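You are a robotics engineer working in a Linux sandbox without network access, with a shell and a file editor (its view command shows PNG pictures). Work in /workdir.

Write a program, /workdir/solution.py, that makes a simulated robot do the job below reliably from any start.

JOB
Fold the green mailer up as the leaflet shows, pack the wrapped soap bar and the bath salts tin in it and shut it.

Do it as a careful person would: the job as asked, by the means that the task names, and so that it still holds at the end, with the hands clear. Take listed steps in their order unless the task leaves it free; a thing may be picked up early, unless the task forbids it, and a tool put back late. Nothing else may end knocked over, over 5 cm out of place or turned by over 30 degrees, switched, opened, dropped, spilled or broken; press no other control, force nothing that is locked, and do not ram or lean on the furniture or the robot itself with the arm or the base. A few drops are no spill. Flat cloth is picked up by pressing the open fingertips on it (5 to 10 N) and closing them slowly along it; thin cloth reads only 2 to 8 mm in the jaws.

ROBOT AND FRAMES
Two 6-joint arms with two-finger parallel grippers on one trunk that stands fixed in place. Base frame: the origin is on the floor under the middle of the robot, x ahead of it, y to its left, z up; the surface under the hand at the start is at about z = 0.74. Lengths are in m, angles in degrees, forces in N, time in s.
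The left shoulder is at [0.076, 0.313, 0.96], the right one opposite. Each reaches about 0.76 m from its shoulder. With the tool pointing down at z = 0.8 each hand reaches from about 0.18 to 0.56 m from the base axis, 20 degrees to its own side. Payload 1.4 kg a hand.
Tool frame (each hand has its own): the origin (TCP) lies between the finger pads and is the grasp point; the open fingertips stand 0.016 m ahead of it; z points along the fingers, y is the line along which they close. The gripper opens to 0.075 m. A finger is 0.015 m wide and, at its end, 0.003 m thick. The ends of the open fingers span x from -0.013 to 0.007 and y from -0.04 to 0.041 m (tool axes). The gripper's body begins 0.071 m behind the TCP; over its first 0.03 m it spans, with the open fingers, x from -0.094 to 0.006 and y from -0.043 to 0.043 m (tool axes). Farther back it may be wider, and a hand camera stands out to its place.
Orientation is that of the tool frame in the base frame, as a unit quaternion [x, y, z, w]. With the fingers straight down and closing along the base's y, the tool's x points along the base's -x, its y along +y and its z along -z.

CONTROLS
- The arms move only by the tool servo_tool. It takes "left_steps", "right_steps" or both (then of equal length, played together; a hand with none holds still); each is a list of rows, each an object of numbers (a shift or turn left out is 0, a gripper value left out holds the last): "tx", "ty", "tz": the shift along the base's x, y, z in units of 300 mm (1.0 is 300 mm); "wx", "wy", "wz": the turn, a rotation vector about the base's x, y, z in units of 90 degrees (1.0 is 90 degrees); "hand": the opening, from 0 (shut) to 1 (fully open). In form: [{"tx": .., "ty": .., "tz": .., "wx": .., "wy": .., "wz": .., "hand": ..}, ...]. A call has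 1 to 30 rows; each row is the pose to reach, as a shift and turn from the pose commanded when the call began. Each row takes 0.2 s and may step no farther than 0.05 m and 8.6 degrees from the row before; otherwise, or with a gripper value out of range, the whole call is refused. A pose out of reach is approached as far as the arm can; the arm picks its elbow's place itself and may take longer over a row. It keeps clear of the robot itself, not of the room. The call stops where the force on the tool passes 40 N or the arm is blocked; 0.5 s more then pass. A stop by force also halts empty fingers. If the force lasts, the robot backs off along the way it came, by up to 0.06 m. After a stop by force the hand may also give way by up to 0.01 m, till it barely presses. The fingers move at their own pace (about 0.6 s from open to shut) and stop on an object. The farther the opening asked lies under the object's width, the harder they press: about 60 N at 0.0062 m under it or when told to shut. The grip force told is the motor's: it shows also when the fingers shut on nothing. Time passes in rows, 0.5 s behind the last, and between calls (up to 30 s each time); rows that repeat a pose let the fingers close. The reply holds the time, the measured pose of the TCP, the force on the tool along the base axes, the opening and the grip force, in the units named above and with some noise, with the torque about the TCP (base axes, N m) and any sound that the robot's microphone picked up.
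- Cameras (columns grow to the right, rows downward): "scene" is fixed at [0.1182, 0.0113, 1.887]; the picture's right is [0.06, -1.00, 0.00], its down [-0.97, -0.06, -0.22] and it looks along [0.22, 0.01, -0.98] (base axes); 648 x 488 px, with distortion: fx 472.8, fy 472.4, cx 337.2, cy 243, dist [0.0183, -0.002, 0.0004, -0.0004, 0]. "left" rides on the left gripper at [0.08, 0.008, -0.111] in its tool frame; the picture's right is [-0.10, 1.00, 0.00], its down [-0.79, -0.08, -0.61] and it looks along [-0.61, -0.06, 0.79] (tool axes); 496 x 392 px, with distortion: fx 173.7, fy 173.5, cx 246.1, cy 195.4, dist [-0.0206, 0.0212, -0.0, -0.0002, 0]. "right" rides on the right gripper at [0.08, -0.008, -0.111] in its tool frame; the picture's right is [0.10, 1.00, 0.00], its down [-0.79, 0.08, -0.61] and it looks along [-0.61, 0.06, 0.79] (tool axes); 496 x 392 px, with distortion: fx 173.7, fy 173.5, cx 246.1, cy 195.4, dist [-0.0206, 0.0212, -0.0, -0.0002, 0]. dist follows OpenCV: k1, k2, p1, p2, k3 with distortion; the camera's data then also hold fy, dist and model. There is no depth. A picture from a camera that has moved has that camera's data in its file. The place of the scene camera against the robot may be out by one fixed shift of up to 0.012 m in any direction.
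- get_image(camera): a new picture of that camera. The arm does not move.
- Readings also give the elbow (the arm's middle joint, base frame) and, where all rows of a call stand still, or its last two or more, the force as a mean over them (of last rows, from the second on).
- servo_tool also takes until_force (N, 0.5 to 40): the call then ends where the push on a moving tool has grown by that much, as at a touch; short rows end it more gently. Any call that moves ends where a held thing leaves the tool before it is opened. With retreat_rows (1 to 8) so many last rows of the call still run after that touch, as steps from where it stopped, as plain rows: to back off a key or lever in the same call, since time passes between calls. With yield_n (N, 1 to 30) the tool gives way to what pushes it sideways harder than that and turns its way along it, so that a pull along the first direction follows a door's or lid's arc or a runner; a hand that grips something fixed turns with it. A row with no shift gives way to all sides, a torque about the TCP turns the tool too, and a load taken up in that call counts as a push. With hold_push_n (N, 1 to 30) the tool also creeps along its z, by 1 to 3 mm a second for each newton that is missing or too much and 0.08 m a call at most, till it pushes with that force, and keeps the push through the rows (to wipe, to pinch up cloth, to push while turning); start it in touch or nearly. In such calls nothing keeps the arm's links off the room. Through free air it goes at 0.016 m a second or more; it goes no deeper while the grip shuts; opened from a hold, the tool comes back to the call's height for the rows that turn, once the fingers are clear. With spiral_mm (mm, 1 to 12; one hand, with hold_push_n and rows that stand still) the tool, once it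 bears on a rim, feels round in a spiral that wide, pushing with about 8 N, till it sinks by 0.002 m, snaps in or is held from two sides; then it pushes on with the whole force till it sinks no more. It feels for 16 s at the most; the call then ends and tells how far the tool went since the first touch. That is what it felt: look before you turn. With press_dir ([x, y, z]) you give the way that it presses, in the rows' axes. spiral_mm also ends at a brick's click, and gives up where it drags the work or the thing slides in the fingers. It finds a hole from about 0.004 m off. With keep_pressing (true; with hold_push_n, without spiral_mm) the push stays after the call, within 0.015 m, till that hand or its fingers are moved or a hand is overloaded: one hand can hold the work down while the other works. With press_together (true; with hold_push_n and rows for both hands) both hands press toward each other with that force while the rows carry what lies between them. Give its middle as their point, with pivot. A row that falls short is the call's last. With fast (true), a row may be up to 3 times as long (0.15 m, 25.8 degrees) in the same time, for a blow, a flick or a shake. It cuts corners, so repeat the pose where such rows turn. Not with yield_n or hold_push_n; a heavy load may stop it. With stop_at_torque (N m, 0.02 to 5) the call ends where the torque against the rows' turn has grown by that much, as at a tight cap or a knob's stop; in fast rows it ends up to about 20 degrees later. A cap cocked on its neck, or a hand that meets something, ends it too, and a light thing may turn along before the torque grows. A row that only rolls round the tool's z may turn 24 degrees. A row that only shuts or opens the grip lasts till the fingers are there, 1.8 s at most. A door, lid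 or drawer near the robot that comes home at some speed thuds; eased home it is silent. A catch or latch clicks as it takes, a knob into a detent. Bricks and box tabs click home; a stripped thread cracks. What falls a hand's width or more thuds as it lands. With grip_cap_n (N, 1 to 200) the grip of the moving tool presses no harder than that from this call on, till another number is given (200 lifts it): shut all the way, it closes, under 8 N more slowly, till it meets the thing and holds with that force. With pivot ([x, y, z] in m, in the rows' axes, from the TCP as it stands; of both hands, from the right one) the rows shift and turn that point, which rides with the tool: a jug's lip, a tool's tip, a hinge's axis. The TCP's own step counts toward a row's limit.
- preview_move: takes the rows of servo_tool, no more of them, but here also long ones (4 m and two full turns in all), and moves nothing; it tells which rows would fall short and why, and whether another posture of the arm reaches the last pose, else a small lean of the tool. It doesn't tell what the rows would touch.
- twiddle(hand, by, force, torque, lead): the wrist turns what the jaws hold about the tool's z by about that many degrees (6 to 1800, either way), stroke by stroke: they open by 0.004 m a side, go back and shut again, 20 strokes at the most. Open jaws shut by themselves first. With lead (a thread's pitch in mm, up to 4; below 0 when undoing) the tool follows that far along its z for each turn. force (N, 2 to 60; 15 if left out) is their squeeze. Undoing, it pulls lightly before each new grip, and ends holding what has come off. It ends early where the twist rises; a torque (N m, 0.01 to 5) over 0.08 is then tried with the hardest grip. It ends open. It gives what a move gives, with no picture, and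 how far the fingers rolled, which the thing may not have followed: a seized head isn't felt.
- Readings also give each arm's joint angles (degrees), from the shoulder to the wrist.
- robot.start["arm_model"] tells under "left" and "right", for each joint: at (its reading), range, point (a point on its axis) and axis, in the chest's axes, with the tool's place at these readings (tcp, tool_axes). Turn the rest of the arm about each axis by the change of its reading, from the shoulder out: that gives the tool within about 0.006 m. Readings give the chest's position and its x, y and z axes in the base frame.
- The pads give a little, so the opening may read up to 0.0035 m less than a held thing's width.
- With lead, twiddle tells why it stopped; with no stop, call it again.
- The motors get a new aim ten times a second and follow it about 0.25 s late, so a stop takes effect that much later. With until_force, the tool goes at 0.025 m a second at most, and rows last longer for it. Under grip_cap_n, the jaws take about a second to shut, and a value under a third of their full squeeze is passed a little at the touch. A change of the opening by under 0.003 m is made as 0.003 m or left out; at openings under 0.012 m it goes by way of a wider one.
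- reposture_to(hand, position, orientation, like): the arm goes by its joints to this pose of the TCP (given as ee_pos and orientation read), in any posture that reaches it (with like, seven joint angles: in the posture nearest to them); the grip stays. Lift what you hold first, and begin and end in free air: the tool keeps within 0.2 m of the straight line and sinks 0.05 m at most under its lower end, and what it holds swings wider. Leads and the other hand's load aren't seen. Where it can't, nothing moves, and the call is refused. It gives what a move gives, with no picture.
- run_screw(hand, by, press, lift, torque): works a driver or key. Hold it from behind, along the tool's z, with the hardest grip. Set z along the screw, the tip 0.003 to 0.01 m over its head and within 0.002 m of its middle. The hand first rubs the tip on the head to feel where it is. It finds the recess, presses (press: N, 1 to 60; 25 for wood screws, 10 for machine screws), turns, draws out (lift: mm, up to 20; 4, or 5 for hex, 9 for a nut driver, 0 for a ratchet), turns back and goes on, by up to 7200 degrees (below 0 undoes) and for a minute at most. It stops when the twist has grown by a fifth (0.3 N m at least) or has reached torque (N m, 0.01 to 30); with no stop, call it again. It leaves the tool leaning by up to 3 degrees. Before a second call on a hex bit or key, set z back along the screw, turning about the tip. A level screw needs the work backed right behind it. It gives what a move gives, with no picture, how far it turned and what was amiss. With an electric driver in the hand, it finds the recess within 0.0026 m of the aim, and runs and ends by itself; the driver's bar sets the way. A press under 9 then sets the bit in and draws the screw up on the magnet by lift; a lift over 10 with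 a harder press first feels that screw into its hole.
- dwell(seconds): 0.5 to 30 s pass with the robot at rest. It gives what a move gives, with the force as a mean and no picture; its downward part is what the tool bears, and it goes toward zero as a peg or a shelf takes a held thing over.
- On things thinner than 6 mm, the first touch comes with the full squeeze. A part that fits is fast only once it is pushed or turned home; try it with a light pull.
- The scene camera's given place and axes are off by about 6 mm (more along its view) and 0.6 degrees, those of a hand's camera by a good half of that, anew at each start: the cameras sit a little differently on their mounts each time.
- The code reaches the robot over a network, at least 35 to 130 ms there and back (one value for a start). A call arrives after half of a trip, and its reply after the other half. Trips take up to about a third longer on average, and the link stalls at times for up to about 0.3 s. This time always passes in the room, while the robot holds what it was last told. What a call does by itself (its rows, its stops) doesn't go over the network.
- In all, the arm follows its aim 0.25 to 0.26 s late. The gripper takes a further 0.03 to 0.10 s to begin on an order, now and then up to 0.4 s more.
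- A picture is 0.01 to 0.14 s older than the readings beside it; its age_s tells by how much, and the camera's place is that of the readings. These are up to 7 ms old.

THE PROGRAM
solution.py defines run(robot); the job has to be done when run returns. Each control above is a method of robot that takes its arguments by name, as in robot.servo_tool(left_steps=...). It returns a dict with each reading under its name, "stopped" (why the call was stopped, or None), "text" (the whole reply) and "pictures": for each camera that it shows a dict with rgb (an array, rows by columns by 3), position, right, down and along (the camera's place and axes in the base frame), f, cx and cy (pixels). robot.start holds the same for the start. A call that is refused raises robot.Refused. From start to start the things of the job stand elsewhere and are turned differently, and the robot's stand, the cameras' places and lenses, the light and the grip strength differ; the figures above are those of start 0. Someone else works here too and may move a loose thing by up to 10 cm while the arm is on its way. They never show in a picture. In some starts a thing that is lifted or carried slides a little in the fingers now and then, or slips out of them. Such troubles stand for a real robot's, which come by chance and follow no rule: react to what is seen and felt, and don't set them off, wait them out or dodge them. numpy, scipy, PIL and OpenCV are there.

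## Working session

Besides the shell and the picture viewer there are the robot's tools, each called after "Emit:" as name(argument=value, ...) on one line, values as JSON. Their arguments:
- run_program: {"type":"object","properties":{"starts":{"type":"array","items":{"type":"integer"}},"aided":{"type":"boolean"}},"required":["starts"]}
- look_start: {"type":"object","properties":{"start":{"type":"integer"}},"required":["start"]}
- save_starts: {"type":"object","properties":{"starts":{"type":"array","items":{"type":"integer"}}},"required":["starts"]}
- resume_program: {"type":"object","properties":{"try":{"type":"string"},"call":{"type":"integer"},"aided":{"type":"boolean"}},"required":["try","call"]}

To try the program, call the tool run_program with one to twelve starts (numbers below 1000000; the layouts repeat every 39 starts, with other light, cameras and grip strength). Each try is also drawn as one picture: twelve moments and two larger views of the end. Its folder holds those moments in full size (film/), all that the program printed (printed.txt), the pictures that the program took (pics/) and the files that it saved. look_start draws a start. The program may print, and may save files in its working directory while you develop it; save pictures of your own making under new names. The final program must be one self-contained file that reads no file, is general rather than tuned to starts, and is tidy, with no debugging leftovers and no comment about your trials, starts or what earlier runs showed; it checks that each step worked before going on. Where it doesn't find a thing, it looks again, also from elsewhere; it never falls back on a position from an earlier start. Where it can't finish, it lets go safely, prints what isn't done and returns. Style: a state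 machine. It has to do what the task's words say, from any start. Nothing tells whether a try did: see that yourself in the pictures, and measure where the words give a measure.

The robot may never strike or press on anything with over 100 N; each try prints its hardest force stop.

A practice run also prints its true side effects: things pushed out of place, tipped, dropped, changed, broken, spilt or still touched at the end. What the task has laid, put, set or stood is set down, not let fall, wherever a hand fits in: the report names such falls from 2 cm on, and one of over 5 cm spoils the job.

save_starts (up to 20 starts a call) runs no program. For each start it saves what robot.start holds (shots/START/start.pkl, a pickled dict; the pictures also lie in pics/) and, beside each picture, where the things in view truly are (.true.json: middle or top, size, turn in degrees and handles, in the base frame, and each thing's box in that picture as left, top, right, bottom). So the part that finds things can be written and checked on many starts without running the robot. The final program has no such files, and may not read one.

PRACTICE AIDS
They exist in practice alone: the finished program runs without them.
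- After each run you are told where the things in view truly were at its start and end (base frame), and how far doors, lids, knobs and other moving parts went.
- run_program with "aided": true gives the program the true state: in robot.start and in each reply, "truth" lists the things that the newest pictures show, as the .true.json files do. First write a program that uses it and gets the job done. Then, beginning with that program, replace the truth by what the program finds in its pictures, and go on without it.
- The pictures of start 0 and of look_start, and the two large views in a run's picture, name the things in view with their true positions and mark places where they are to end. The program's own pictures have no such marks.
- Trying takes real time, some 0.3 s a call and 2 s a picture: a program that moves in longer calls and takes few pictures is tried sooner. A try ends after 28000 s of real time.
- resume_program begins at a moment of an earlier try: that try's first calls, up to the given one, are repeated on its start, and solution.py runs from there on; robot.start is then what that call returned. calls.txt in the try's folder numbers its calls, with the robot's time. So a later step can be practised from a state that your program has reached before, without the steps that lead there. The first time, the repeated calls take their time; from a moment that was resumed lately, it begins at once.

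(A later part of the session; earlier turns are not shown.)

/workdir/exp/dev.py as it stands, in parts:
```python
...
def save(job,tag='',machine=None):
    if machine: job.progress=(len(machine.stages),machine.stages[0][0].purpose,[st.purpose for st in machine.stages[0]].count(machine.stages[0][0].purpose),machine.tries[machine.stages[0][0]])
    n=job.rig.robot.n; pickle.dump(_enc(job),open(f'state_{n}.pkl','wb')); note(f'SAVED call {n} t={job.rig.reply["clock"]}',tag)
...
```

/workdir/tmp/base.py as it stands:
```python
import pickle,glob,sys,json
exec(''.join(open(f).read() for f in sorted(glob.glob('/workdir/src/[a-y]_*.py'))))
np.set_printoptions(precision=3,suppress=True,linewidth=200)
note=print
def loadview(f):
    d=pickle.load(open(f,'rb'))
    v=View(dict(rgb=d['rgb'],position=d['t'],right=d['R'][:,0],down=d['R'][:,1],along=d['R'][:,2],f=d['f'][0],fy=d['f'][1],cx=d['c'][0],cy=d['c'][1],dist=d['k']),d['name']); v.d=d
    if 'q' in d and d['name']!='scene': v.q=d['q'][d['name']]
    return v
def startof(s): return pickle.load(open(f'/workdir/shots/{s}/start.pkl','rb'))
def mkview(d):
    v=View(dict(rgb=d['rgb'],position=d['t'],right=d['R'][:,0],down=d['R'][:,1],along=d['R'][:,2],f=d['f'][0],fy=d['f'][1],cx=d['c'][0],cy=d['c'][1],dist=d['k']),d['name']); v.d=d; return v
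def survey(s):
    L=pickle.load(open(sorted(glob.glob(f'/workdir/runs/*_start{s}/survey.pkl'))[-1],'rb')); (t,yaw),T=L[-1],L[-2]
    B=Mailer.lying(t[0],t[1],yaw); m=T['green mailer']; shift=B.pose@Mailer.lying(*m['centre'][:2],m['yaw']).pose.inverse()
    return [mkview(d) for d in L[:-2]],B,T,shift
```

Emit:
run_program(starts=[110,111,112,113,114,115,116,117,118,119], aided=false)

```text
start 110: the program ran to its end; ended at 1113 s after 539 calls; force stops 1, the hardest at 40 N; side effects: none; picture: runs/156_start110/film.png
truly, at the start (base frame, m): green mailer middle [0.354, -0.027, 0.741], turned -125.0 degrees; wrapped soap bar middle [0.513, 0.226, 0.749], turned 108.0 degrees; green mailer inside top [0.357, -0.03, 0.742], turned -125.0 degrees; bath salts tin middle [0.522, -0.232, 0.751], turned 88.0 degrees; green mailer right lid wing middle [0.434, -0.214, 0.741], turned to 0.0 degrees (shut 90.0, open 0.0); green mailer right inner wall middle [0.245, -0.181, 0.741], turned to -0.0 degrees (shut 90.0, open 0.0); green mailer right back ear middle [0.358, -0.169, 0.741], turned to 0.0 degrees (shut 90.0, open 0.0); green mailer left front ear middle [0.349, 0.114, 0.741], turned to -0.0 degrees (shut 90.0, open 0.0); green mailer right wall top middle [0.264, -0.154, 0.741], turned to -0.0 degrees (shut 90.0, open 0.0)
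truly, at the end (base frame, m): green mailer middle [0.402, 0.021, 0.741], turned -89.0 degrees; green mailer left wall top middle [0.4, 0.11, 0.803], turned to 89.9 degrees (shut 90.0, open 0.0); green mailer left outer wall middle [0.399, 0.112, 0.772], turned to 89.6 degrees (shut 90.0, open 0.0); green mailer left inner wall middle [0.4, 0.107, 0.773], turned to 89.8 degrees (shut 90.0, open 0.0); green mailer right wall top middle [0.404, -0.067, 0.803], turned to 91.5 degrees (shut 90.0, open 0.0); green mailer right outer wall middle [0.404, -0.07, 0.772], turned to 89.6 degrees (shut 90.0, open 0.0); green mailer right inner wall middle [0.404, -0.065, 0.772], turned to 88.1 degrees (shut 90.0, open 0.0); green mailer front wall middle [0.345, 0.02, 0.772], turned to 89.4 degrees (shut 90.0, open 0.0); green mailer tuck flap middle [0.348, 0.02, 0.771], turned to 88.1 degrees (shut 90.0, open 0.0); green mailer lid middle [0.402, 0.021, 0.801], turned to 91.5 degrees (shut 90.0, open 0.0); green mailer back wall middle [0.457, 0.023, 0.772], turned to 90.7 degrees (shut 90.0, open 0.0)
truly, parts that move: green mailer right lid wing turns from 90 (shut) to 0 (open) degrees: 0 at the start, 0 to 162.4 on the way, 95.6 at the end; green mailer right inner wall turns from 90 (shut) to 0 (open) degrees: -0 at the start, -0 to 107.6 on the way, 88.1 at the end; green mailer right back ear turns from 90 (shut) to 0 (open) degrees: 0 at the start, -80.7 to 146.6 on the way, 89.5 at the end; green mailer left front ear turns from 90 (shut) to 0 (open) degrees: -0 at the start, -27.7 to 163 on the way, 89.5 at the end; green mailer right wall top turns from 90 (shut) to 0 (open) degrees: -0 at the start, -0.3 to 98.3 on the way, 91.5 at the end; green mailer right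 outer wall turns from 90 (shut) to 0 (open) degrees: 0 at the start, -0.1 to 90.4 on the way, 89.6 at the end; green mailer right front ear turns from 90 (shut) to 0 (open) degrees: 0 at the start, -27.7 to 166.3 on the way, 89.5 at the end; green mailer left inner wall turns from 90 (shut) to 0 (open) degrees: -0 at the start, -0 to 108.1 on the way, 89.8 at the end
Done: the mailer is folded, packed and shut.

start 111: the program ran to its end; ended at 1102 s after 539 calls; force stops 0; side effects: none; picture: runs/156_start111/film.png
truly, at the start (base frame, m): green mailer middle [0.356, -0.064, 0.741], turned -97.0 degrees; wrapped soap bar middle [0.706, -0.015, 0.749], turned -44.0 degrees; green mailer inside top [0.36, -0.065, 0.742], turned -97.0 degrees; bath salts tin middle [0.427, -0.374, 0.749], turned -123.0 degrees; green mailer left front ear middle [0.285, 0.058, 0.741], turned to -0.0 degrees (shut 90.0, open 0.0); green mailer front wall middle [0.27, -0.054, 0.741], turned to 0.0 degrees (shut 90.0, open 0.0); green mailer left outer wall middle [0.371, 0.057, 0.741], turned to -0.0 degrees (shut 90.0, open 0.0); green mailer left wall top middle [0.375, 0.09, 0.741], turned to 0.0 degrees (shut 90.0, open 0.0); green mailer left inner wall middle [0.379, 0.122, 0.741], turned to 0.0 degrees (shut 90.0, open 0.0); green mailer right front ear middle [0.258, -0.167, 0.741], turned to -0.0 degrees (shut 90.0, open 0.0); green mailer left back ear middle [0.455, 0.038, 0.741], turned to 0.0 degrees (shut 90.0, open 0.0); green mailer back wall middle [0.443, -0.075, 0.741], turned to -0.0 degrees (shut 90.0, open 0.0); green mailer right outer wall middle [0.342, -0.186, 0.741], turned to -0.0 degrees (shut 90.0, open 0.0); green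 mailer right wall top middle [0.338, -0.219, 0.741], turned to 0.0 degrees (shut 90.0, open 0.0); green mailer right back ear middle [0.428, -0.187, 0.741], turned to 0.0 degrees (shut 90.0, open 0.0); green mailer left lid wing middle [0.542, 0.02, 0.741], turned to 0.0 degrees (shut 90.0, open 0.0)
truly, at the end (base frame, m): green mailer left wall top middle [0.356, 0.109, 0.803], turned to 89.3 degrees (shut 90.0, open 0.0); green mailer left outer wall middle [0.355, 0.112, 0.772], turned to 89.6 degrees (shut 90.0, open 0.0); green mailer left inner wall middle [0.356, 0.107, 0.773], turned to 90.5 degrees (shut 90.0, open 0.0); green mailer right wall top middle [0.386, -0.066, 0.803], turned to 90.6 degrees (shut 90.0, open 0.0); green mailer right outer wall middle [0.386, -0.068, 0.772], turned to 89.6 degrees (shut 90.0, open 0.0); green mailer right inner wall middle [0.385, -0.063, 0.772], turned to 88.8 degrees (shut 90.0, open 0.0); green mailer right lid wing middle [0.384, -0.058, 0.778], turned to 94.3 degrees (shut 90.0, open 0.0); green mailer lid middle [0.371, 0.022, 0.801], turned to 91.5 degrees (shut 90.0, open 0.0); green mailer front wall middle [0.315, 0.012, 0.772], turned to 89.4 degrees (shut 90.0, open 0.0); green mailer back wall middle [0.426, 0.031, 0.772], turned to 90.7 degrees (shut 90.0, open 0.0)
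truly, parts that move: green mailer left front ear turns from 90 (shut) to 0 (open) degrees: -0 at the start, -27.7 to 163.9 on the way, 89.5 at the end; green mailer front wall turns from 90 (shut) to 0 (open) degrees: 0 at the start, 0 to 149.9 on the way, 89.4 at the end; green mailer left outer wall turns from 90 (shut) to 0 (open) degrees: -0 at the start, -0.1 to 90.4 on the way, 89.6 at the end; green mailer left wall top turns from 90 (shut) to 0 (open) degrees: 0 at the start, -0.9 to 101.4 on the way, 89.3 at the end; green mailer left inner wall turns from 90 (shut) to 0 (open) degrees: 0 at the start, 0 to 106.9 on the way, 90.5 at the end; green mailer right front ear turns from 90 (shut) to 0 (open) degrees: -0 at the start, -27.7 to 160.2 on the way, 89.5 at the end; green mailer left back ear turns from 90 (shut) to 0 (open) degrees: 0 at the start, -80.3 to 151.4 on the way, 89.5 at the end; green mailer back wall turns from 90 (shut) to 0 (open) degrees: -0 at the start, -0.1 to 164.2 on the way, 90.7 at the end
Done: the mailer is folded, packed and shut.

start 112: the program ran to its end; ended at 1197 s after 574 calls; force stops 3, the hardest at 40 N; side effects: none; picture: runs/156_start112/film.png
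truly, at the start (base frame, m): green mailer middle [0.423, -0.085, 0.741], turned -62.0 degrees; wrapped soap bar middle [0.552, 0.221, 0.749], turned -58.0 degrees; green mailer inside top [0.427, -0.083, 0.742], turned -62.0 degrees; bath salts tin middle [0.557, -0.287, 0.75], turned 59.0 degrees; green mailer right front ear middle [0.401, -0.225, 0.741], turned to -0.0 degrees (shut 90.0, open 0.0); green mailer right inner wall middle [0.511, -0.252, 0.741], turned to -0.0 degrees (shut 90.0, open 0.0)
truly, at the end (base frame, m): green mailer left wall top middle [0.398, 0.09, 0.803], turned to 88.5 degrees (shut 90.0, open 0.0); green mailer left outer wall middle [0.398, 0.093, 0.772], turned to 89.6 degrees (shut 90.0, open 0.0); green mailer left inner wall middle [0.398, 0.088, 0.773], turned to 91.2 degrees (shut 90.0, open 0.0); green mailer right wall top middle [0.403, -0.087, 0.803], turned to 88.4 degrees (shut 90.0, open 0.0); green mailer right outer wall middle [0.403, -0.089, 0.772], turned to 89.6 degrees (shut 90.0, open 0.0); green mailer right inner wall middle [0.403, -0.084, 0.773], turned to 91.2 degrees (shut 90.0, open 0.0); green mailer lid middle [0.401, 0.002, 0.801], turned to 91.5 degrees (shut 90.0, open 0.0); green mailer front wall middle [0.344, 0.0, 0.772], turned to 89.3 degrees (shut 90.0, open 0.0)
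truly, parts that move: green mailer right front ear turns from 90 (shut) to 0 (open) degrees: -0 at the start, -25.5 to 159 on the way, 89.5 at the end; green mailer right inner wall turns from 90 (shut) to 0 (open) degrees: -0 at the start, -0 to 107.7 on the way, 91.2 at the end; green mailer front wall turns from 90 (shut) to 0 (open) degrees: -0 at the start, -0 to 148.3 on the way, 89.3 at the end; green mailer right wall top turns from 90 (shut) to 0 (open) degrees: -0 at the start, -1 to 103.1 on the way, 88.4 at the end; green mailer right outer wall turns from 90 (shut) to 0 (open) degrees: -0 at the start, -0.1 to 90.4 on the way, 89.6 at the end; green mailer left inner wall turns from 90 (shut) to 0 (open) degrees: 0 at the start, 0 to 106.6 on the way, 91.2 at the end; green mailer left wall top turns from 90 (shut) to 0 (open) degrees: 0 at the start, -0.4 to 101.3 on the way, 88.5 at the end; green mailer left front ear turns from 90 (shut) to 0 (open) degrees: -0 at the start, -25.5 to 166.6 on the way, 89.5 at the end
Done: the mailer is folded, packed and shut.

start 113: the program ran to its end; ended at 1112 s after 536 calls; force stops 1, the hardest at 40 N; side effects: none; picture: runs/156_start113/film.png
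truly, at the start (base frame, m): green mailer middle [0.295, 0.081, 0.741], turned -107.0 degrees; wrapped soap bar middle [0.428, 0.263, 0.749], turned -96.0 degrees; green mailer inside top [0.299, 0.08, 0.742], turned -107.0 degrees; bath salts tin middle [0.536, -0.212, 0.749], turned -16.0 degrees; green mailer left wall top middle [0.34, 0.23, 0.741], turned to 0.0 degrees (shut 90.0, open 0.0); green mailer left inner wall middle [0.349, 0.261, 0.741], turned to 0.0 degrees (shut 90.0, open 0.0); green mailer left outer wall middle [0.33, 0.198, 0.741], turned to -0.0 degrees (shut 90.0, open 0.0); green mailer left front ear middle [0.246, 0.214, 0.741], turned to -0.0 degrees (shut 90.0, open 0.0); green mailer left back ear middle [0.409, 0.165, 0.741], turned to 0.0 degrees (shut 90.0, open 0.0); green mailer front wall middle [0.212, 0.106, 0.741], turned to 0.0 degrees (shut 90.0, open 0.0); green mailer back wall middle [0.378, 0.056, 0.741], turned to -0.0 degrees (shut 90.0, open 0.0); green mailer left lid wing middle [0.492, 0.132, 0.741], turned to 0.0 degrees (shut 90.0, open 0.0); green mailer lid middle [0.46, 0.031, 0.741], turned to -0.0 degrees (shut 90.0, open 0.0); green mailer right front ear middle [0.18, -0.002, 0.741], turned to -0.0 degrees (shut 90.0, open 0.0); green mailer right outer wall middle [0.259, -0.036, 0.741], turned to -0.0 degrees (shut 90.0, open 0.0); green mailer right back ear middle [0.344, -0.052, 0.741], turned to 0.0 degrees (shut 90.0, open 0.0)
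truly, at the end (base frame, m): green mailer left wall top middle [0.403, 0.106, 0.803], turned to 90.6 degrees (shut 90.0, open 0.0); green mailer left outer wall middle [0.403, 0.108, 0.772], turned to 89.6 degrees (shut 90.0, open 0.0); green mailer left inner wall middle [0.403, 0.103, 0.772], turned to 89.2 degrees (shut 90.0, open 0.0); green mailer right wall top middle [0.409, -0.072, 0.803], turned to 88.3 degrees (shut 90.0, open 0.0); green mailer right outer wall middle [0.409, -0.074, 0.772], turned to 89.6 degrees (shut 90.0, open 0.0); green mailer right inner wall middle [0.409, -0.069, 0.773], turned to 91.2 degrees (shut 90.0, open 0.0); green mailer right lid wing middle [0.409, -0.064, 0.778], turned to 92.9 degrees (shut 90.0, open 0.0); green mailer front wall middle [0.35, 0.015, 0.772], turned to 89.4 degrees (shut 90.0, open 0.0); green mailer lid middle [0.407, 0.017, 0.801], turned to 91.5 degrees (shut 90.0, open 0.0); green mailer back wall middle [0.462, 0.019, 0.772], turned to 90.7 degrees (shut 90.0, open 0.0)
truly, parts that move: green mailer left wall top turns from 90 (shut) to 0 (open) degrees: 0 at the start, -0.1 to 101.2 on the way, 90.6 at the end; green mailer left inner wall turns from 90 (shut) to 0 (open) degrees: 0 at the start, 0 to 108.1 on the way, 89.2 at the end; green mailer left outer wall turns from 90 (shut) to 0 (open) degrees: -0 at the start, -2.5 to 90.4 on the way, 89.6 at the end; green mailer left front ear turns from 90 (shut) to 0 (open) degrees: -0 at the start, -27.7 to 163.6 on the way, 89.5 at the end; green mailer left back ear turns from 90 (shut) to 0 (open) degrees: 0 at the start, -80.4 to 151.4 on the way, 89.5 at the end; green mailer front wall turns from 90 (shut) to 0 (open) degrees: 0 at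 the start, 0 to 150.3 on the way, 89.4 at the end; green mailer back wall turns from 90 (shut) to 0 (open) degrees: -0 at the start, -0.1 to 164.3 on the way, 90.7 at the end; green mailer left lid wing turns from 90 (shut) to 0 (open) degrees: 0 at the start, 0 to 160.9 on the way, 94.7 at the end
Done: the mailer is folded, packed and shut.

start 114: the program ran to its end; ended at 1087 s after 530 calls; force stops 0; side effects: none; picture: runs/156_start114/film.png
truly, at the start (base frame, m): green mailer middle [0.323, -0.104, 0.741], turned -109.0 degrees; wrapped soap bar middle [0.538, 0.234, 0.749], turned 141.0 degrees; green mailer inside top [0.326, -0.105, 0.742], turned -109.0 degrees; bath salts tin middle [0.377, -0.318, 0.749], turned 87.0 degrees; green mailer right back ear middle [0.366, -0.239, 0.741], turned to 0.0 degrees (shut 90.0, open 0.0); green mailer right outer wall middle [0.282, -0.219, 0.741], turned to -0.0 degrees (shut 90.0, open 0.0); green mailer right wall top middle [0.271, -0.25, 0.741], turned to 0.0 degrees (shut 90.0, open 0.0); green mailer right inner wall middle [0.261, -0.281, 0.741], turned to 0.0 degrees (shut 90.0, open 0.0); green mailer back wall middle [0.405, -0.132, 0.741], turned to -0.0 degrees (shut 90.0, open 0.0); green mailer right lid wing middle [0.452, -0.261, 0.741], turned to 0.0 degrees (shut 90.0, open 0.0); green mailer right front ear middle [0.205, -0.182, 0.741], turned to -0.0 degrees (shut 90.0, open 0.0); green mailer lid middle [0.486, -0.161, 0.741], turned to -0.0 degrees (shut 90.0, open 0.0); green mailer front wall middle [0.241, -0.075, 0.741], turned to 0.0 degrees (shut 90.0, open 0.0); green mailer left back ear middle [0.441, -0.025, 0.741], turned to 0.0 degrees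 (shut 90.0, open 0.0); green mailer left outer wall middle [0.363, 0.012, 0.741], turned to -0.0 degrees (shut 90.0, open 0.0); green mailer tuck flap middle [0.564, -0.188, 0.741], turned to -0.0 degrees (shut 90.0, open 0.0)
truly, at the end (base frame, m): green mailer middle [0.412, 0.018, 0.741], turned -89.0 degrees; green mailer left wall top middle [0.41, 0.106, 0.803], turned to 88.3 degrees (shut 90.0, open 0.0); green mailer left outer wall middle [0.41, 0.109, 0.772], turned to 89.6 degrees (shut 90.0, open 0.0); green mailer left inner wall middle [0.41, 0.104, 0.773], turned to 91.4 degrees (shut 90.0, open 0.0); green mailer right wall top middle [0.414, -0.071, 0.803], turned to 90.2 degrees (shut 90.0, open 0.0); green mailer right outer wall middle [0.414, -0.073, 0.772], turned to 89.6 degrees (shut 90.0, open 0.0); green mailer right inner wall middle [0.414, -0.068, 0.773], turned to 89.3 degrees (shut 90.0, open 0.0); leaflet middle [0.646, -0.393, 0.873], turned -109.0 degrees; green mailer front wall middle [0.356, 0.016, 0.772], turned to 89.4 degrees (shut 90.0, open 0.0); green mailer lid middle [0.412, 0.018, 0.801], turned to 91.5 degrees (shut 90.0, open 0.0); green mailer back wall middle [0.468, 0.019, 0.772], turned to 90.7 degrees (shut 90.0, open 0.0)
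truly, parts that move: green mailer right back ear turns from 90 (shut) to 0 (open) degrees: 0 at the start, -78.4 to 152.1 on the way, 89.5 at the end; green mailer right outer wall turns from 90 (shut) to 0 (open) degrees: -0 at the start, -0.1 to 90.4 on the way, 89.6 at the end; green mailer right wall top turns from 90 (shut) to 0 (open) degrees: 0 at the start, -0.9 to 101.2 on the way, 90.2 at the end; green mailer right inner wall turns from 90 (shut) to 0 (open) degrees: 0 at the start, 0 to 102.2 on the way, 89.3 at the end; green mailer back wall turns from 90 (shut) to 0 (open) degrees: -0 at the start, -0 to 163.5 on the way, 90.7 at the end; green mailer right lid wing turns from 90 (shut) to 0 (open) degrees: 0 at the start, 0 to 157.6 on the way, 92.7 at the end; green mailer right front ear turns from 90 (shut) to 0 (open) degrees: -0 at the start, -29.6 to 164.3 on the way, 89.5 at the end; green mailer lid turns from 90 (shut) to 0 (open) degrees: -0 at the start, -67.9 to 91.5 on the way, 91.5 at the end
Done: the mailer is folded, packed and shut.

start 115: the program ran to its end; ended at 1224 s after 557 calls; force stops 1, the hardest at 40 N; side effects: none; picture: runs/156_start115/film.png
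truly, at the start (base frame, m): green mailer middle [0.328, 0.162, 0.741], turned -67.0 degrees; wrapped soap bar middle [0.417, 0.331, 0.751], turned 1.0 degrees; green mailer inside top [0.331, 0.164, 0.742], turned -67.0 degrees; bath salts tin middle [0.39, -0.189, 0.749], turned -39.0 degrees; green mailer left outer wall middle [0.28, 0.274, 0.741], turned to 0.0 degrees (shut 90.0, open 0.0); green mailer right front ear middle [0.294, 0.024, 0.741], turned to -0.0 degrees (shut 90.0, open 0.0); green mailer left wall top middle [0.266, 0.305, 0.741], turned to -0.0 degrees (shut 90.0, open 0.0); green mailer left back ear middle [0.362, 0.3, 0.741], turned to -0.0 degrees (shut 90.0, open 0.0); green mailer left inner wall middle [0.254, 0.335, 0.741], turned to -0.0 degrees (shut 90.0, open 0.0); green mailer left front ear middle [0.205, 0.232, 0.741], turned to -0.0 degrees (shut 90.0, open 0.0); green mailer right wall top middle [0.389, 0.019, 0.741], turned to -0.0 degrees (shut 90.0, open 0.0); green mailer right outer wall middle [0.376, 0.05, 0.741], turned to -0.0 degrees (shut 90.0, open 0.0); green mailer back wall middle [0.408, 0.196, 0.741], turned to -0.0 degrees (shut 90.0, open 0.0); green mailer right inner wall middle [0.402, -0.011, 0.741], turned to -0.0 degrees (shut 90.0, open 0.0); green mailer front wall middle [0.248, 0.128, 0.741], turned to 0.0 degrees (shut 90.0, open 0.0); green mailer left lid wing middle [0.446, 0.328, 0.741], turned to -0.0 degrees (shut 90.0, open 0.0)
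truly, at the end (base frame, m): green mailer middle [0.405, 0.019, 0.741], turned -90.0 degrees; green mailer left wall top middle [0.404, 0.108, 0.803], turned to 90.6 degrees (shut 90.0, open 0.0); green mailer left outer wall middle [0.404, 0.11, 0.772], turned to 89.6 degrees (shut 90.0, open 0.0); green mailer left inner wall middle [0.404, 0.105, 0.772], turned to 89.1 degrees (shut 90.0, open 0.0); green mailer right wall top middle [0.406, -0.07, 0.803], turned to 95.3 degrees (shut 90.0, open 0.0); green mailer right outer wall middle [0.406, -0.072, 0.772], turned to 89.6 degrees (shut 90.0, open 0.0); leaflet middle [0.611, -0.264, 0.873], turned -109.0 degrees; green mailer right inner wall middle [0.406, -0.067, 0.772], turned to 84.0 degrees (shut 90.0, open 0.0); green mailer front wall middle [0.349, 0.018, 0.772], turned to 89.4 degrees (shut 90.0, open 0.0); green mailer lid middle [0.405, 0.019, 0.801], turned to 91.5 degrees (shut 90.0, open 0.0); green mailer back wall middle [0.461, 0.019, 0.772], turned to 90.7 degrees (shut 90.0, open 0.0)
truly, parts that move: green mailer left outer wall turns from 90 (shut) to 0 (open) degrees: 0 at the start, -0.1 to 90.4 on the way, 89.6 at the end; green mailer right front ear turns from 90 (shut) to 0 (open) degrees: -0 at the start, -37.8 to 162.5 on the way, 89.5 at the end; green mailer left wall top turns from 90 (shut) to 0 (open) degrees: -0 at the start, -0.5 to 101.2 on the way, 90.6 at the end; green mailer left back ear turns from 90 (shut) to 0 (open) degrees: -0 at the start, -80.9 to 150 on the way, 89.5 at the end; green mailer left inner wall turns from 90 (shut) to 0 (open) degrees: -0 at the start, -0 to 107.8 on the way, 89.1 at the end; green mailer left front ear turns from 90 (shut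) to 0 (open) degrees: -0 at the start, -37.8 to 162.8 on the way, 89.5 at the end; green mailer right wall top turns from 90 (shut) to 0 (open) degrees: -0 at the start, -0.9 to 101.8 on the way, 95.3 at the end; green mailer right outer wall turns from 90 (shut) to 0 (open) degrees: -0 at the start, -0 to 90.4 on the way, 89.6 at the end
Done: the mailer is folded, packed and shut.

start 116: the program ran to its end; ended at 1122 s after 548 calls; force stops 1, the hardest at 40 N; side effects: none; picture: runs/156_start116/film.png
truly, at the start (base frame, m): green mailer middle [0.313, 0.039, 0.741], turned -108.0 degrees; wrapped soap bar middle [0.397, 0.351, 0.749], turned 117.0 degrees; green mailer inside top [0.317, 0.038, 0.742], turned -108.0 degrees; bath salts tin middle [0.505, -0.201, 0.749], turned -96.0 degrees; green mailer left inner wall middle [0.371, 0.218, 0.741], turned to 0.0 degrees (shut 90.0, open 0.0); green mailer left wall top middle [0.361, 0.187, 0.741], turned to 0.0 degrees (shut 90.0, open 0.0); green mailer left front ear middle [0.267, 0.173, 0.741], turned to -0.0 degrees (shut 90.0, open 0.0); green mailer left outer wall middle [0.351, 0.155, 0.741], turned to -0.0 degrees (shut 90.0, open 0.0); green mailer left back ear middle [0.429, 0.12, 0.741], turned to 0.0 degrees (shut 90.0, open 0.0); green mailer front wall middle [0.23, 0.066, 0.741], turned to 0.0 degrees (shut 90.0, open 0.0); green mailer back wall middle [0.396, 0.012, 0.741], turned to -0.0 degrees (shut 90.0, open 0.0); green mailer left lid wing middle [0.511, 0.086, 0.741], turned to 0.0 degrees (shut 90.0, open 0.0); green mailer right inner wall middle [0.255, -0.14, 0.741], turned to 0.0 degrees (shut 90.0, open 0.0); green mailer right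 wall top middle [0.265, -0.109, 0.741], turned to 0.0 degrees (shut 90.0, open 0.0); green mailer lid middle [0.477, -0.014, 0.741], turned to -0.0 degrees (shut 90.0, open 0.0); green mailer right front ear middle [0.197, -0.042, 0.741], turned to -0.0 degrees (shut 90.0, open 0.0)
truly, at the end (base frame, m): green mailer left wall top middle [0.403, 0.092, 0.803], turned to 88.2 degrees (shut 90.0, open 0.0); green mailer left outer wall middle [0.403, 0.094, 0.772], turned to 89.6 degrees (shut 90.0, open 0.0); green mailer left inner wall middle [0.404, 0.089, 0.773], turned to 91.6 degrees (shut 90.0, open 0.0); green mailer right wall top middle [0.409, -0.086, 0.803], turned to 89.1 degrees (shut 90.0, open 0.0); green mailer right outer wall middle [0.409, -0.088, 0.772], turned to 89.6 degrees (shut 90.0, open 0.0); green mailer right inner wall middle [0.409, -0.083, 0.773], turned to 90.2 degrees (shut 90.0, open 0.0); green mailer right lid wing middle [0.409, -0.078, 0.778], turned to 93.3 degrees (shut 90.0, open 0.0); green mailer lid middle [0.407, 0.003, 0.801], turned to 91.5 degrees (shut 90.0, open 0.0); green mailer front wall middle [0.35, 0.001, 0.772], turned to 89.4 degrees (shut 90.0, open 0.0); green mailer back wall middle [0.462, 0.005, 0.772], turned to 90.7 degrees (shut 90.0, open 0.0); leaflet middle [0.692, -0.324, 0.873], turned -88.0 degrees
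truly, parts that move: green mailer left inner wall turns from 90 (shut) to 0 (open) degrees: 0 at the start, 0 to 107.3 on the way, 91.6 at the end; green mailer left wall top turns from 90 (shut) to 0 (open) degrees: 0 at the start, -0.5 to 101.3 on the way, 88.2 at the end; green mailer left front ear turns from 90 (shut) to 0 (open) degrees: -0 at the start, -54.1 to 160 on the way, 89.5 at the end; green mailer left outer wall turns from 90 (shut) to 0 (open) degrees: -0 at the start, -0.1 to 90.4 on the way, 89.6 at the end; green mailer left back ear turns from 90 (shut) to 0 (open) degrees: 0 at the start, -80.9 to 158.5 on the way, 89.5 at the end; green mailer front wall turns from 90 (shut) to 0 (open) degrees: 0 at the start, 0 to 157.6 on the way, 89.4 at the end; green mailer back wall turns from 90 (shut) to 0 (open) degrees: -0 at the start, -0.1 to 164.5 on the way, 90.7 at the end; green mailer left lid wing turns from 90 (shut) to 0 (open) degrees: 0 at the start, 0 to 161.1 on the way, 95.2 at the end
Done: the mailer is folded, packed and shut.

start 117: the program ran to its end; ended at 1142 s after 554 calls; force stops 2, the hardest at 40 N; side effects: none; picture: runs/156_start117/film.png
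truly, at the start (base frame, m): green mailer middle [0.327, 0.065, 0.741], turned -111.0 degrees; wrapped soap bar middle [0.525, 0.264, 0.749], turned 61.0 degrees; green mailer inside top [0.33, 0.063, 0.742], turned -111.0 degrees; bath salts tin middle [0.477, -0.225, 0.749], turned -148.0 degrees; leaflet middle [0.686, -0.371, 0.873], turned -95.0 degrees; green mailer left inner wall middle [0.393, 0.241, 0.741], turned to 0.0 degrees (shut 90.0, open 0.0); green mailer left front ear middle [0.287, 0.201, 0.741], turned to -0.0 degrees (shut 90.0, open 0.0); green mailer left wall top middle [0.381, 0.21, 0.741], turned to 0.0 degrees (shut 90.0, open 0.0); green mailer left outer wall middle [0.37, 0.179, 0.741], turned to -0.0 degrees (shut 90.0, open 0.0); green mailer right inner wall middle [0.26, -0.111, 0.741], turned to 0.0 degrees (shut 90.0, open 0.0)
truly, at the end (base frame, m): green mailer middle [0.373, 0.019, 0.741], turned -83.0 degrees; green mailer left wall top middle [0.362, 0.107, 0.803], turned to 90.0 degrees (shut 90.0, open 0.0); green mailer left outer wall middle [0.361, 0.109, 0.772], turned to 89.6 degrees (shut 90.0, open 0.0); green mailer left inner wall middle [0.362, 0.105, 0.773], turned to 89.8 degrees (shut 90.0, open 0.0); green mailer right wall top middle [0.384, -0.069, 0.803], turned to 93.9 degrees (shut 90.0, open 0.0); green mailer right outer wall middle [0.385, -0.071, 0.772], turned to 89.6 degrees (shut 90.0, open 0.0); green mailer right inner wall middle [0.384, -0.066, 0.772], turned to 85.4 degrees (shut 90.0, open 0.0); green mailer lid middle [0.373, 0.019, 0.801], turned to 91.5 degrees (shut 90.0, open 0.0); green mailer front wall middle [0.317, 0.012, 0.772], turned to 89.4 degrees (shut 90.0,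 open 0.0); green mailer tuck flap middle [0.319, 0.012, 0.771], turned to 88.1 degrees (shut 90.0, open 0.0); green mailer back wall middle [0.428, 0.026, 0.772], turned to 90.7 degrees (shut 90.0, open 0.0); leaflet middle [0.686, -0.371, 0.873], turned -95.0 degrees
truly, parts that move: green mailer left inner wall turns from 90 (shut) to 0 (open) degrees: 0 at the start, 0 to 107.6 on the way, 89.8 at the end; green mailer left front ear turns from 90 (shut) to 0 (open) degrees: -0 at the start, -27.7 to 162.6 on the way, 89.5 at the end; green mailer left wall top turns from 90 (shut) to 0 (open) degrees: 0 at the start, -0.5 to 102.8 on the way, 90 at the end; green mailer left outer wall turns from 90 (shut) to 0 (open) degrees: -0 at the start, -0.1 to 90.4 on the way, 89.6 at the end; green mailer right inner wall turns from 90 (shut) to 0 (open) degrees: 0 at the start, 0 to 108.2 on the way, 85.4 at the end; green mailer front wall turns from 90 (shut) to 0 (open) degrees: 0 at the start, 0 to 149.7 on the way, 89.4 at the end; green mailer left back ear turns from 90 (shut) to 0 (open) degrees: 0 at the start, -79.4 to 154.5 on the way, 89.5 at the end; green mailer right wall top turns from 90 (shut) to 0 (open) degrees: 0 at the start, -0.7 to 101.5 on the way, 93.9 at the end
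Done: the mailer is folded, packed and shut.

start 118: the program ran to its end; ended at 1102 s after 526 calls; force stops 0; side effects: none; picture: runs/156_start118/film.png
truly, at the start (base frame, m): green mailer middle [0.448, -0.08, 0.741], turned -72.0 degrees; wrapped soap bar middle [0.537, 0.22, 0.749], turned 6.0 degrees; green mailer inside top [0.452, -0.079, 0.742], turned -72.0 degrees; bath salts tin middle [0.666, -0.229, 0.749], turned 61.0 degrees; green mailer right front ear middle [0.401, -0.214, 0.741], turned to -0.0 degrees (shut 90.0, open 0.0); green mailer front wall middle [0.366, -0.106, 0.741], turned to 0.0 degrees (shut 90.0, open 0.0); green mailer right outer wall middle [0.485, -0.196, 0.741], turned to -0.0 degrees (shut 90.0, open 0.0); green mailer right wall top middle [0.495, -0.228, 0.741], turned to 0.0 degrees (shut 90.0, open 0.0); green mailer right inner wall middle [0.505, -0.259, 0.741], turned to 0.0 degrees (shut 90.0, open 0.0); green mailer left front ear middle [0.333, 0.002, 0.741], turned to -0.0 degrees (shut 90.0, open 0.0); green mailer right back ear middle [0.564, -0.162, 0.741], turned to 0.0 degrees (shut 90.0, open 0.0); green mailer back wall middle [0.531, -0.053, 0.741], turned to -0.0 degrees (shut 90.0, open 0.0); green mailer left outer wall middle [0.411, 0.036, 0.741], turned to -0.0 degrees (shut 90.0, open 0.0); green mailer left wall top middle [0.401, 0.068, 0.741], turned to 0.0 degrees (shut 90.0, open 0.0); green mailer left back ear middle [0.495, 0.054, 0.741], turned to 0.0 degrees (shut 90.0, open 0.0); green mailer left inner wall middle [0.391, 0.099, 0.741], turned to 0.0 degrees (shut 90.0, open 0.0)
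truly, at the end (base frame, m): green mailer middle [0.396, -0.016, 0.741], turned -88.0 degrees; green mailer right wall top middle [0.399, -0.104, 0.803], turned to 88.8 degrees (shut 90.0, open 0.0); green mailer left wall top middle [0.392, 0.073, 0.803], turned to 88.0 degrees (shut 90.0, open 0.0); green mailer right outer wall middle [0.4, -0.107, 0.772], turned to 89.6 degrees (shut 90.0, open 0.0); green mailer left outer wall middle [0.392, 0.075, 0.772], turned to 89.6 degrees (shut 90.0, open 0.0); green mailer right inner wall middle [0.399, -0.102, 0.773], turned to 90.5 degrees (shut 90.0, open 0.0); green mailer left inner wall middle [0.392, 0.07, 0.773], turned to 91.8 degrees (shut 90.0, open 0.0); green mailer front wall middle [0.339, -0.018, 0.772], turned to 89.4 degrees (shut 90.0, open 0.0); green mailer tuck flap middle [0.342, -0.018, 0.771], turned to 88.1 degrees (shut 90.0, open 0.0); green mailer lid middle [0.396, -0.016, 0.801], turned to 91.5 degrees (shut 90.0, open 0.0); green mailer back wall middle [0.451, -0.013, 0.772], turned to 90.7 degrees (shut 90.0, open 0.0)
truly, parts that move: green mailer right front ear turns from 90 (shut) to 0 (open) degrees: -0 at the start, -27.7 to 163.1 on the way, 89.5 at the end; green mailer front wall turns from 90 (shut) to 0 (open) degrees: 0 at the start, 0 to 150.1 on the way, 89.4 at the end; green mailer right outer wall turns from 90 (shut) to 0 (open) degrees: -0 at the start, -0.1 to 90.4 on the way, 89.6 at the end; green mailer right wall top turns from 90 (shut) to 0 (open) degrees: 0 at the start, -0.6 to 101.1 on the way, 88.8 at the end; green mailer right inner wall turns from 90 (shut) to 0 (open) degrees: 0 at the start, 0 to 107.1 on the way, 90.5 at the end; green mailer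 left front ear turns from 90 (shut) to 0 (open) degrees: -0 at the start, -27.7 to 171.3 on the way, 89.5 at the end; green mailer right back ear turns from 90 (shut) to 0 (open) degrees: 0 at the start, -79 to 149.8 on the way, 89.5 at the end; green mailer back wall turns from 90 (shut) to 0 (open) degrees: -0 at the start, -0 to 163.8 on the way, 90.7 at the end
Done: the mailer is folded, packed and shut.

start 119: the program ran to its end; ended at 1190 s after 588 calls; force stops 1, the hardest at 40 N; side effects: none; picture: runs/156_start119/film.png
truly, at the start (base frame, m): green mailer middle [0.414, 0.029, 0.741], turned -89.0 degrees; wrapped soap bar middle [0.535, 0.315, 0.749], turned -58.0 degrees; green mailer inside top [0.418, 0.029, 0.742], turned -89.0 degrees; bath salts tin middle [0.625, -0.187, 0.749], turned 180.0 degrees; green mailer left inner wall middle [0.411, 0.217, 0.741], turned to 0.0 degrees (shut 90.0, open 0.0); green mailer right inner wall middle [0.416, -0.16, 0.741], turned to 0.0 degrees (shut 90.0, open 0.0); green mailer left wall top middle [0.412, 0.184, 0.741], turned to 0.0 degrees (shut 90.0, open 0.0); green mailer right wall top middle [0.416, -0.127, 0.741], turned to 0.0 degrees (shut 90.0, open 0.0); green mailer left front ear middle [0.327, 0.141, 0.741], turned to -0.0 degrees (shut 90.0, open 0.0)
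truly, at the end (base frame, m): green mailer right wall top middle [0.407, -0.096, 0.803], turned to 87.2 degrees (shut 90.0, open 0.0); green mailer left wall top middle [0.39, 0.081, 0.803], turned to 88.1 degrees (shut 90.0, open 0.0); green mailer left outer wall middle [0.389, 0.083, 0.772], turned to 89.6 degrees (shut 90.0, open 0.0); green mailer right outer wall middle [0.408, -0.098, 0.772], turned to 89.6 degrees (shut 90.0, open 0.0); green mailer right inner wall middle [0.407, -0.093, 0.773], turned to 92.1 degrees (shut 90.0, open 0.0); green mailer left inner wall middle [0.39, 0.078, 0.773], turned to 91.6 degrees (shut 90.0, open 0.0); green mailer right lid wing middle [0.407, -0.089, 0.778], turned to 92.2 degrees (shut 90.0, open 0.0); green mailer front wall middle [0.342, -0.013, 0.772], turned to 89.3 degrees (shut 90.0, open 0.0); green mailer tuck flap middle [0.345, -0.013, 0.771], turned to 88.1 degrees (shut 90.0, open 0.0); green mailer lid middle [0.399, -0.008, 0.801], turned to 91.5 degrees (shut 90.0, open 0.0); green mailer back wall middle [0.454, -0.002, 0.772], turned to 90.7 degrees (shut 90.0, open 0.0)
truly, parts that move: green mailer left inner wall turns from 90 (shut) to 0 (open) degrees: 0 at the start, -0.2 to 108.7 on the way, 91.6 at the end; green mailer right inner wall turns from 90 (shut) to 0 (open) degrees: 0 at the start, 0 to 107.4 on the way, 92.1 at the end; green mailer left wall top turns from 90 (shut) to 0 (open) degrees: 0 at the start, -0.2 to 100.9 on the way, 88.1 at the end; green mailer right wall top turns from 90 (shut) to 0 (open) degrees: 0 at the start, -0.6 to 101.1 on the way, 87.2 at the end; green mailer left front ear turns from 90 (shut) to 0 (open) degrees: -0 at the start, -38.9 to 160.8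 on the way, 89.5 at the end; green mailer left outer wall turns from 90 (shut) to 0 (open) degrees: -0 at the start, -0.4 to 90.4 on the way, 89.6 at the end; green mailer right front ear turns from 90 (shut) to 0 (open) degrees: -0 at the start, -38.9 to 160.7 on the way, 89.5 at the end; green mailer right outer wall turns from 90 (shut) to 0 (open) degrees: -0 at the start, -0.1 to 90.4 on the way, 89.6 at the end
Done: the mailer is folded, packed and shut.
```

```bash
cd /workdir; cat tmp/inside.py; OMP_NUM_THREADS=1 python3 tmp/inside.py 156; ls runs/156_start110/film; cmp solution.py old/final_156.py && echo same
```

```text
exec(open('/workdir/tmp/base.py').read())
from PIL import Image
import os
tiles=[]
for r in sorted(glob.glob(f'runs/{sys.argv[1]}_start*')):
    fs=sorted(glob.glob(r+'/pics/*_scene.png'))
    pick=None
    for f in fs[::-1]:
        d=json.load(open(f.replace('.png','.json'))); d['rgb']=rgb=np.array(Image.open(f).convert('RGB')); v=View(d,'scene')
        u,w=v.project(vec(0.41,0.02,0.77)).astype(int)
        sub=v.soft[w-60:w+60,u-70:u+70]; g=np.median(v.soft[200:300,250:420].reshape(-1,3),0)
        m=(greenness(sub)<-0.025)&(sub[...,2]>sub[...,0]*0.95)&(sub.sum(-1)>130)
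        if cv2.erode(m.astype(np.uint8),np.ones((4,4))).sum()>25: pick=f; break
    t=cv2.resize(rgb[w-60:w+60,u-70:u+70],None,fx=2.2,fy=2.2,interpolation=cv2.INTER_CUBIC)
    t=np.clip(t*1.3,0,255).astype(np.uint8)
    cv2.putText(t,r.split('_')[-1]+' '+os.path.basename(pick or 'none')[:3]+'/'+os.path.basename(fs[-1])[:3],(4,16),0,0.55,(255,255,0),1); tiles.append(t)
while len(tiles)%4: tiles.append(0*tiles[0])
Image.fromarray(np.vstack([np.hstack(tiles[i:i+4]) for i in range(0,len(tiles),4)])).save('tmp/inside.png')
00_0s.png
01_87s.png
02_175s.png
03_289s.png
04_392s.png
05_506s.png
06_690s.png
07_734s.png
08_853s.png
09_959s.png
10_1002s.png
11_1113s.png
same
```

View /workdir/tmp/inside.png

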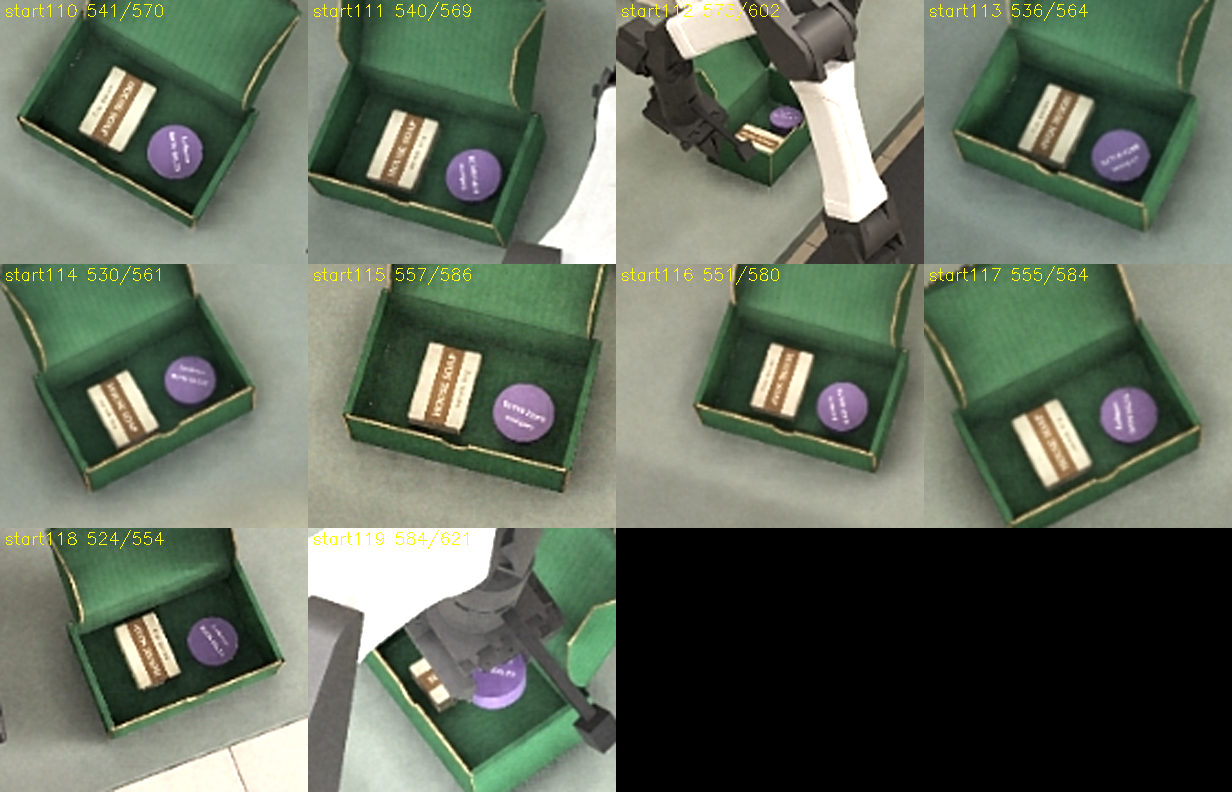

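```bash
cd /workdir; cat > tmp/ends.py <<'EOF'
import glob,sys,numpy as np,cv2
from PIL import Image
tiles=[]
for r in sorted(glob.glob(f'runs/{sys.argv[1]}_start*')):
    f=sorted(glob.glob(r+'/pics/*_right.png'))[-2]
    t=cv2.resize(np.array(Image.open(f).convert('RGB')),None,fx=0.75,fy=0.75,interpolation=cv2.INTER_AREA)
    cv2.putText(t,r.split('_')[-1],(4,16),0,0.55,(255,255,0),1); tiles.append(t)
while len(tiles)%4: tiles.append(0*tiles[0])
Image.fromarray(np.vstack([np.hstack(tiles[i:i+4]) for i in range(0,len(tiles),4)])).save('tmp/ends.png')
EOF
python3 tmp/ends.py 156; grep -n "open(\|pickle\|np.load\|imread\|truth\|note(\|peek\|print(" solution.py; grep -n -i "#.*\(start [0-9]\|trial\|run [0-9]\|earlier\)" solution.py; head -22 solution.py
```

```text
2244:        print('Done: the mailer is folded, packed and shut.')
2247:        print(f'Not done: {", ".join(dict.fromkeys(step.purpose for stage in self.stages for step in stage))} '
"""Folds a roll-end mailer from its flat blank, packs a soap bar and a tin in it and shuts it.

The robot keeps a model of the mailer, made of its pose and the angle of each crease, and fits it to pictures after
every step.  The flat blank also serves to measure the errors of the arms and the cameras.  A state machine takes the
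steps in the leaflet's order: it slides the mailer to where the hands have room, does a step, looks at the result,
and repeats the step or goes on.
"""
import collections
import contextlib
import itertools
import re

import numpy as np
import cv2
from scipy.ndimage import median_filter, minimum_filter1d
from scipy.optimize import least_squares
from scipy.spatial.transform import Rotation

TABLE = 0.740                 # height of the table top
CARD = 0.002                  # thickness of the board
SIDES = ('left', 'right')
UP = np.array([0.0, 0.0, 1.0])
```

```bash
cd /workdir; python3 - <<'EOF'
import glob,os,numpy as np,cv2
from PIL import Image
fs=[f for f in sorted(glob.glob('runs/156_start119/pics/*.png')) if int(os.path.basename(f)[:3])>=582][:12]
tiles=[]
for f in fs:
    a=np.array(Image.open(f).convert('RGB')); t=cv2.resize(a,(372,294),interpolation=cv2.INTER_AREA)
    cv2.putText(t,os.path.basename(f),(4,16),0,0.55,(255,255,0),1); tiles.append(t)
while len(tiles)%4: tiles.append(0*tiles[0])
Image.fromarray(np.vstack([np.hstack(tiles[i:i+4]) for i in range(0,len(tiles),4)])).save('tmp/s119.png')
EOF
```

```text
(no output)
```

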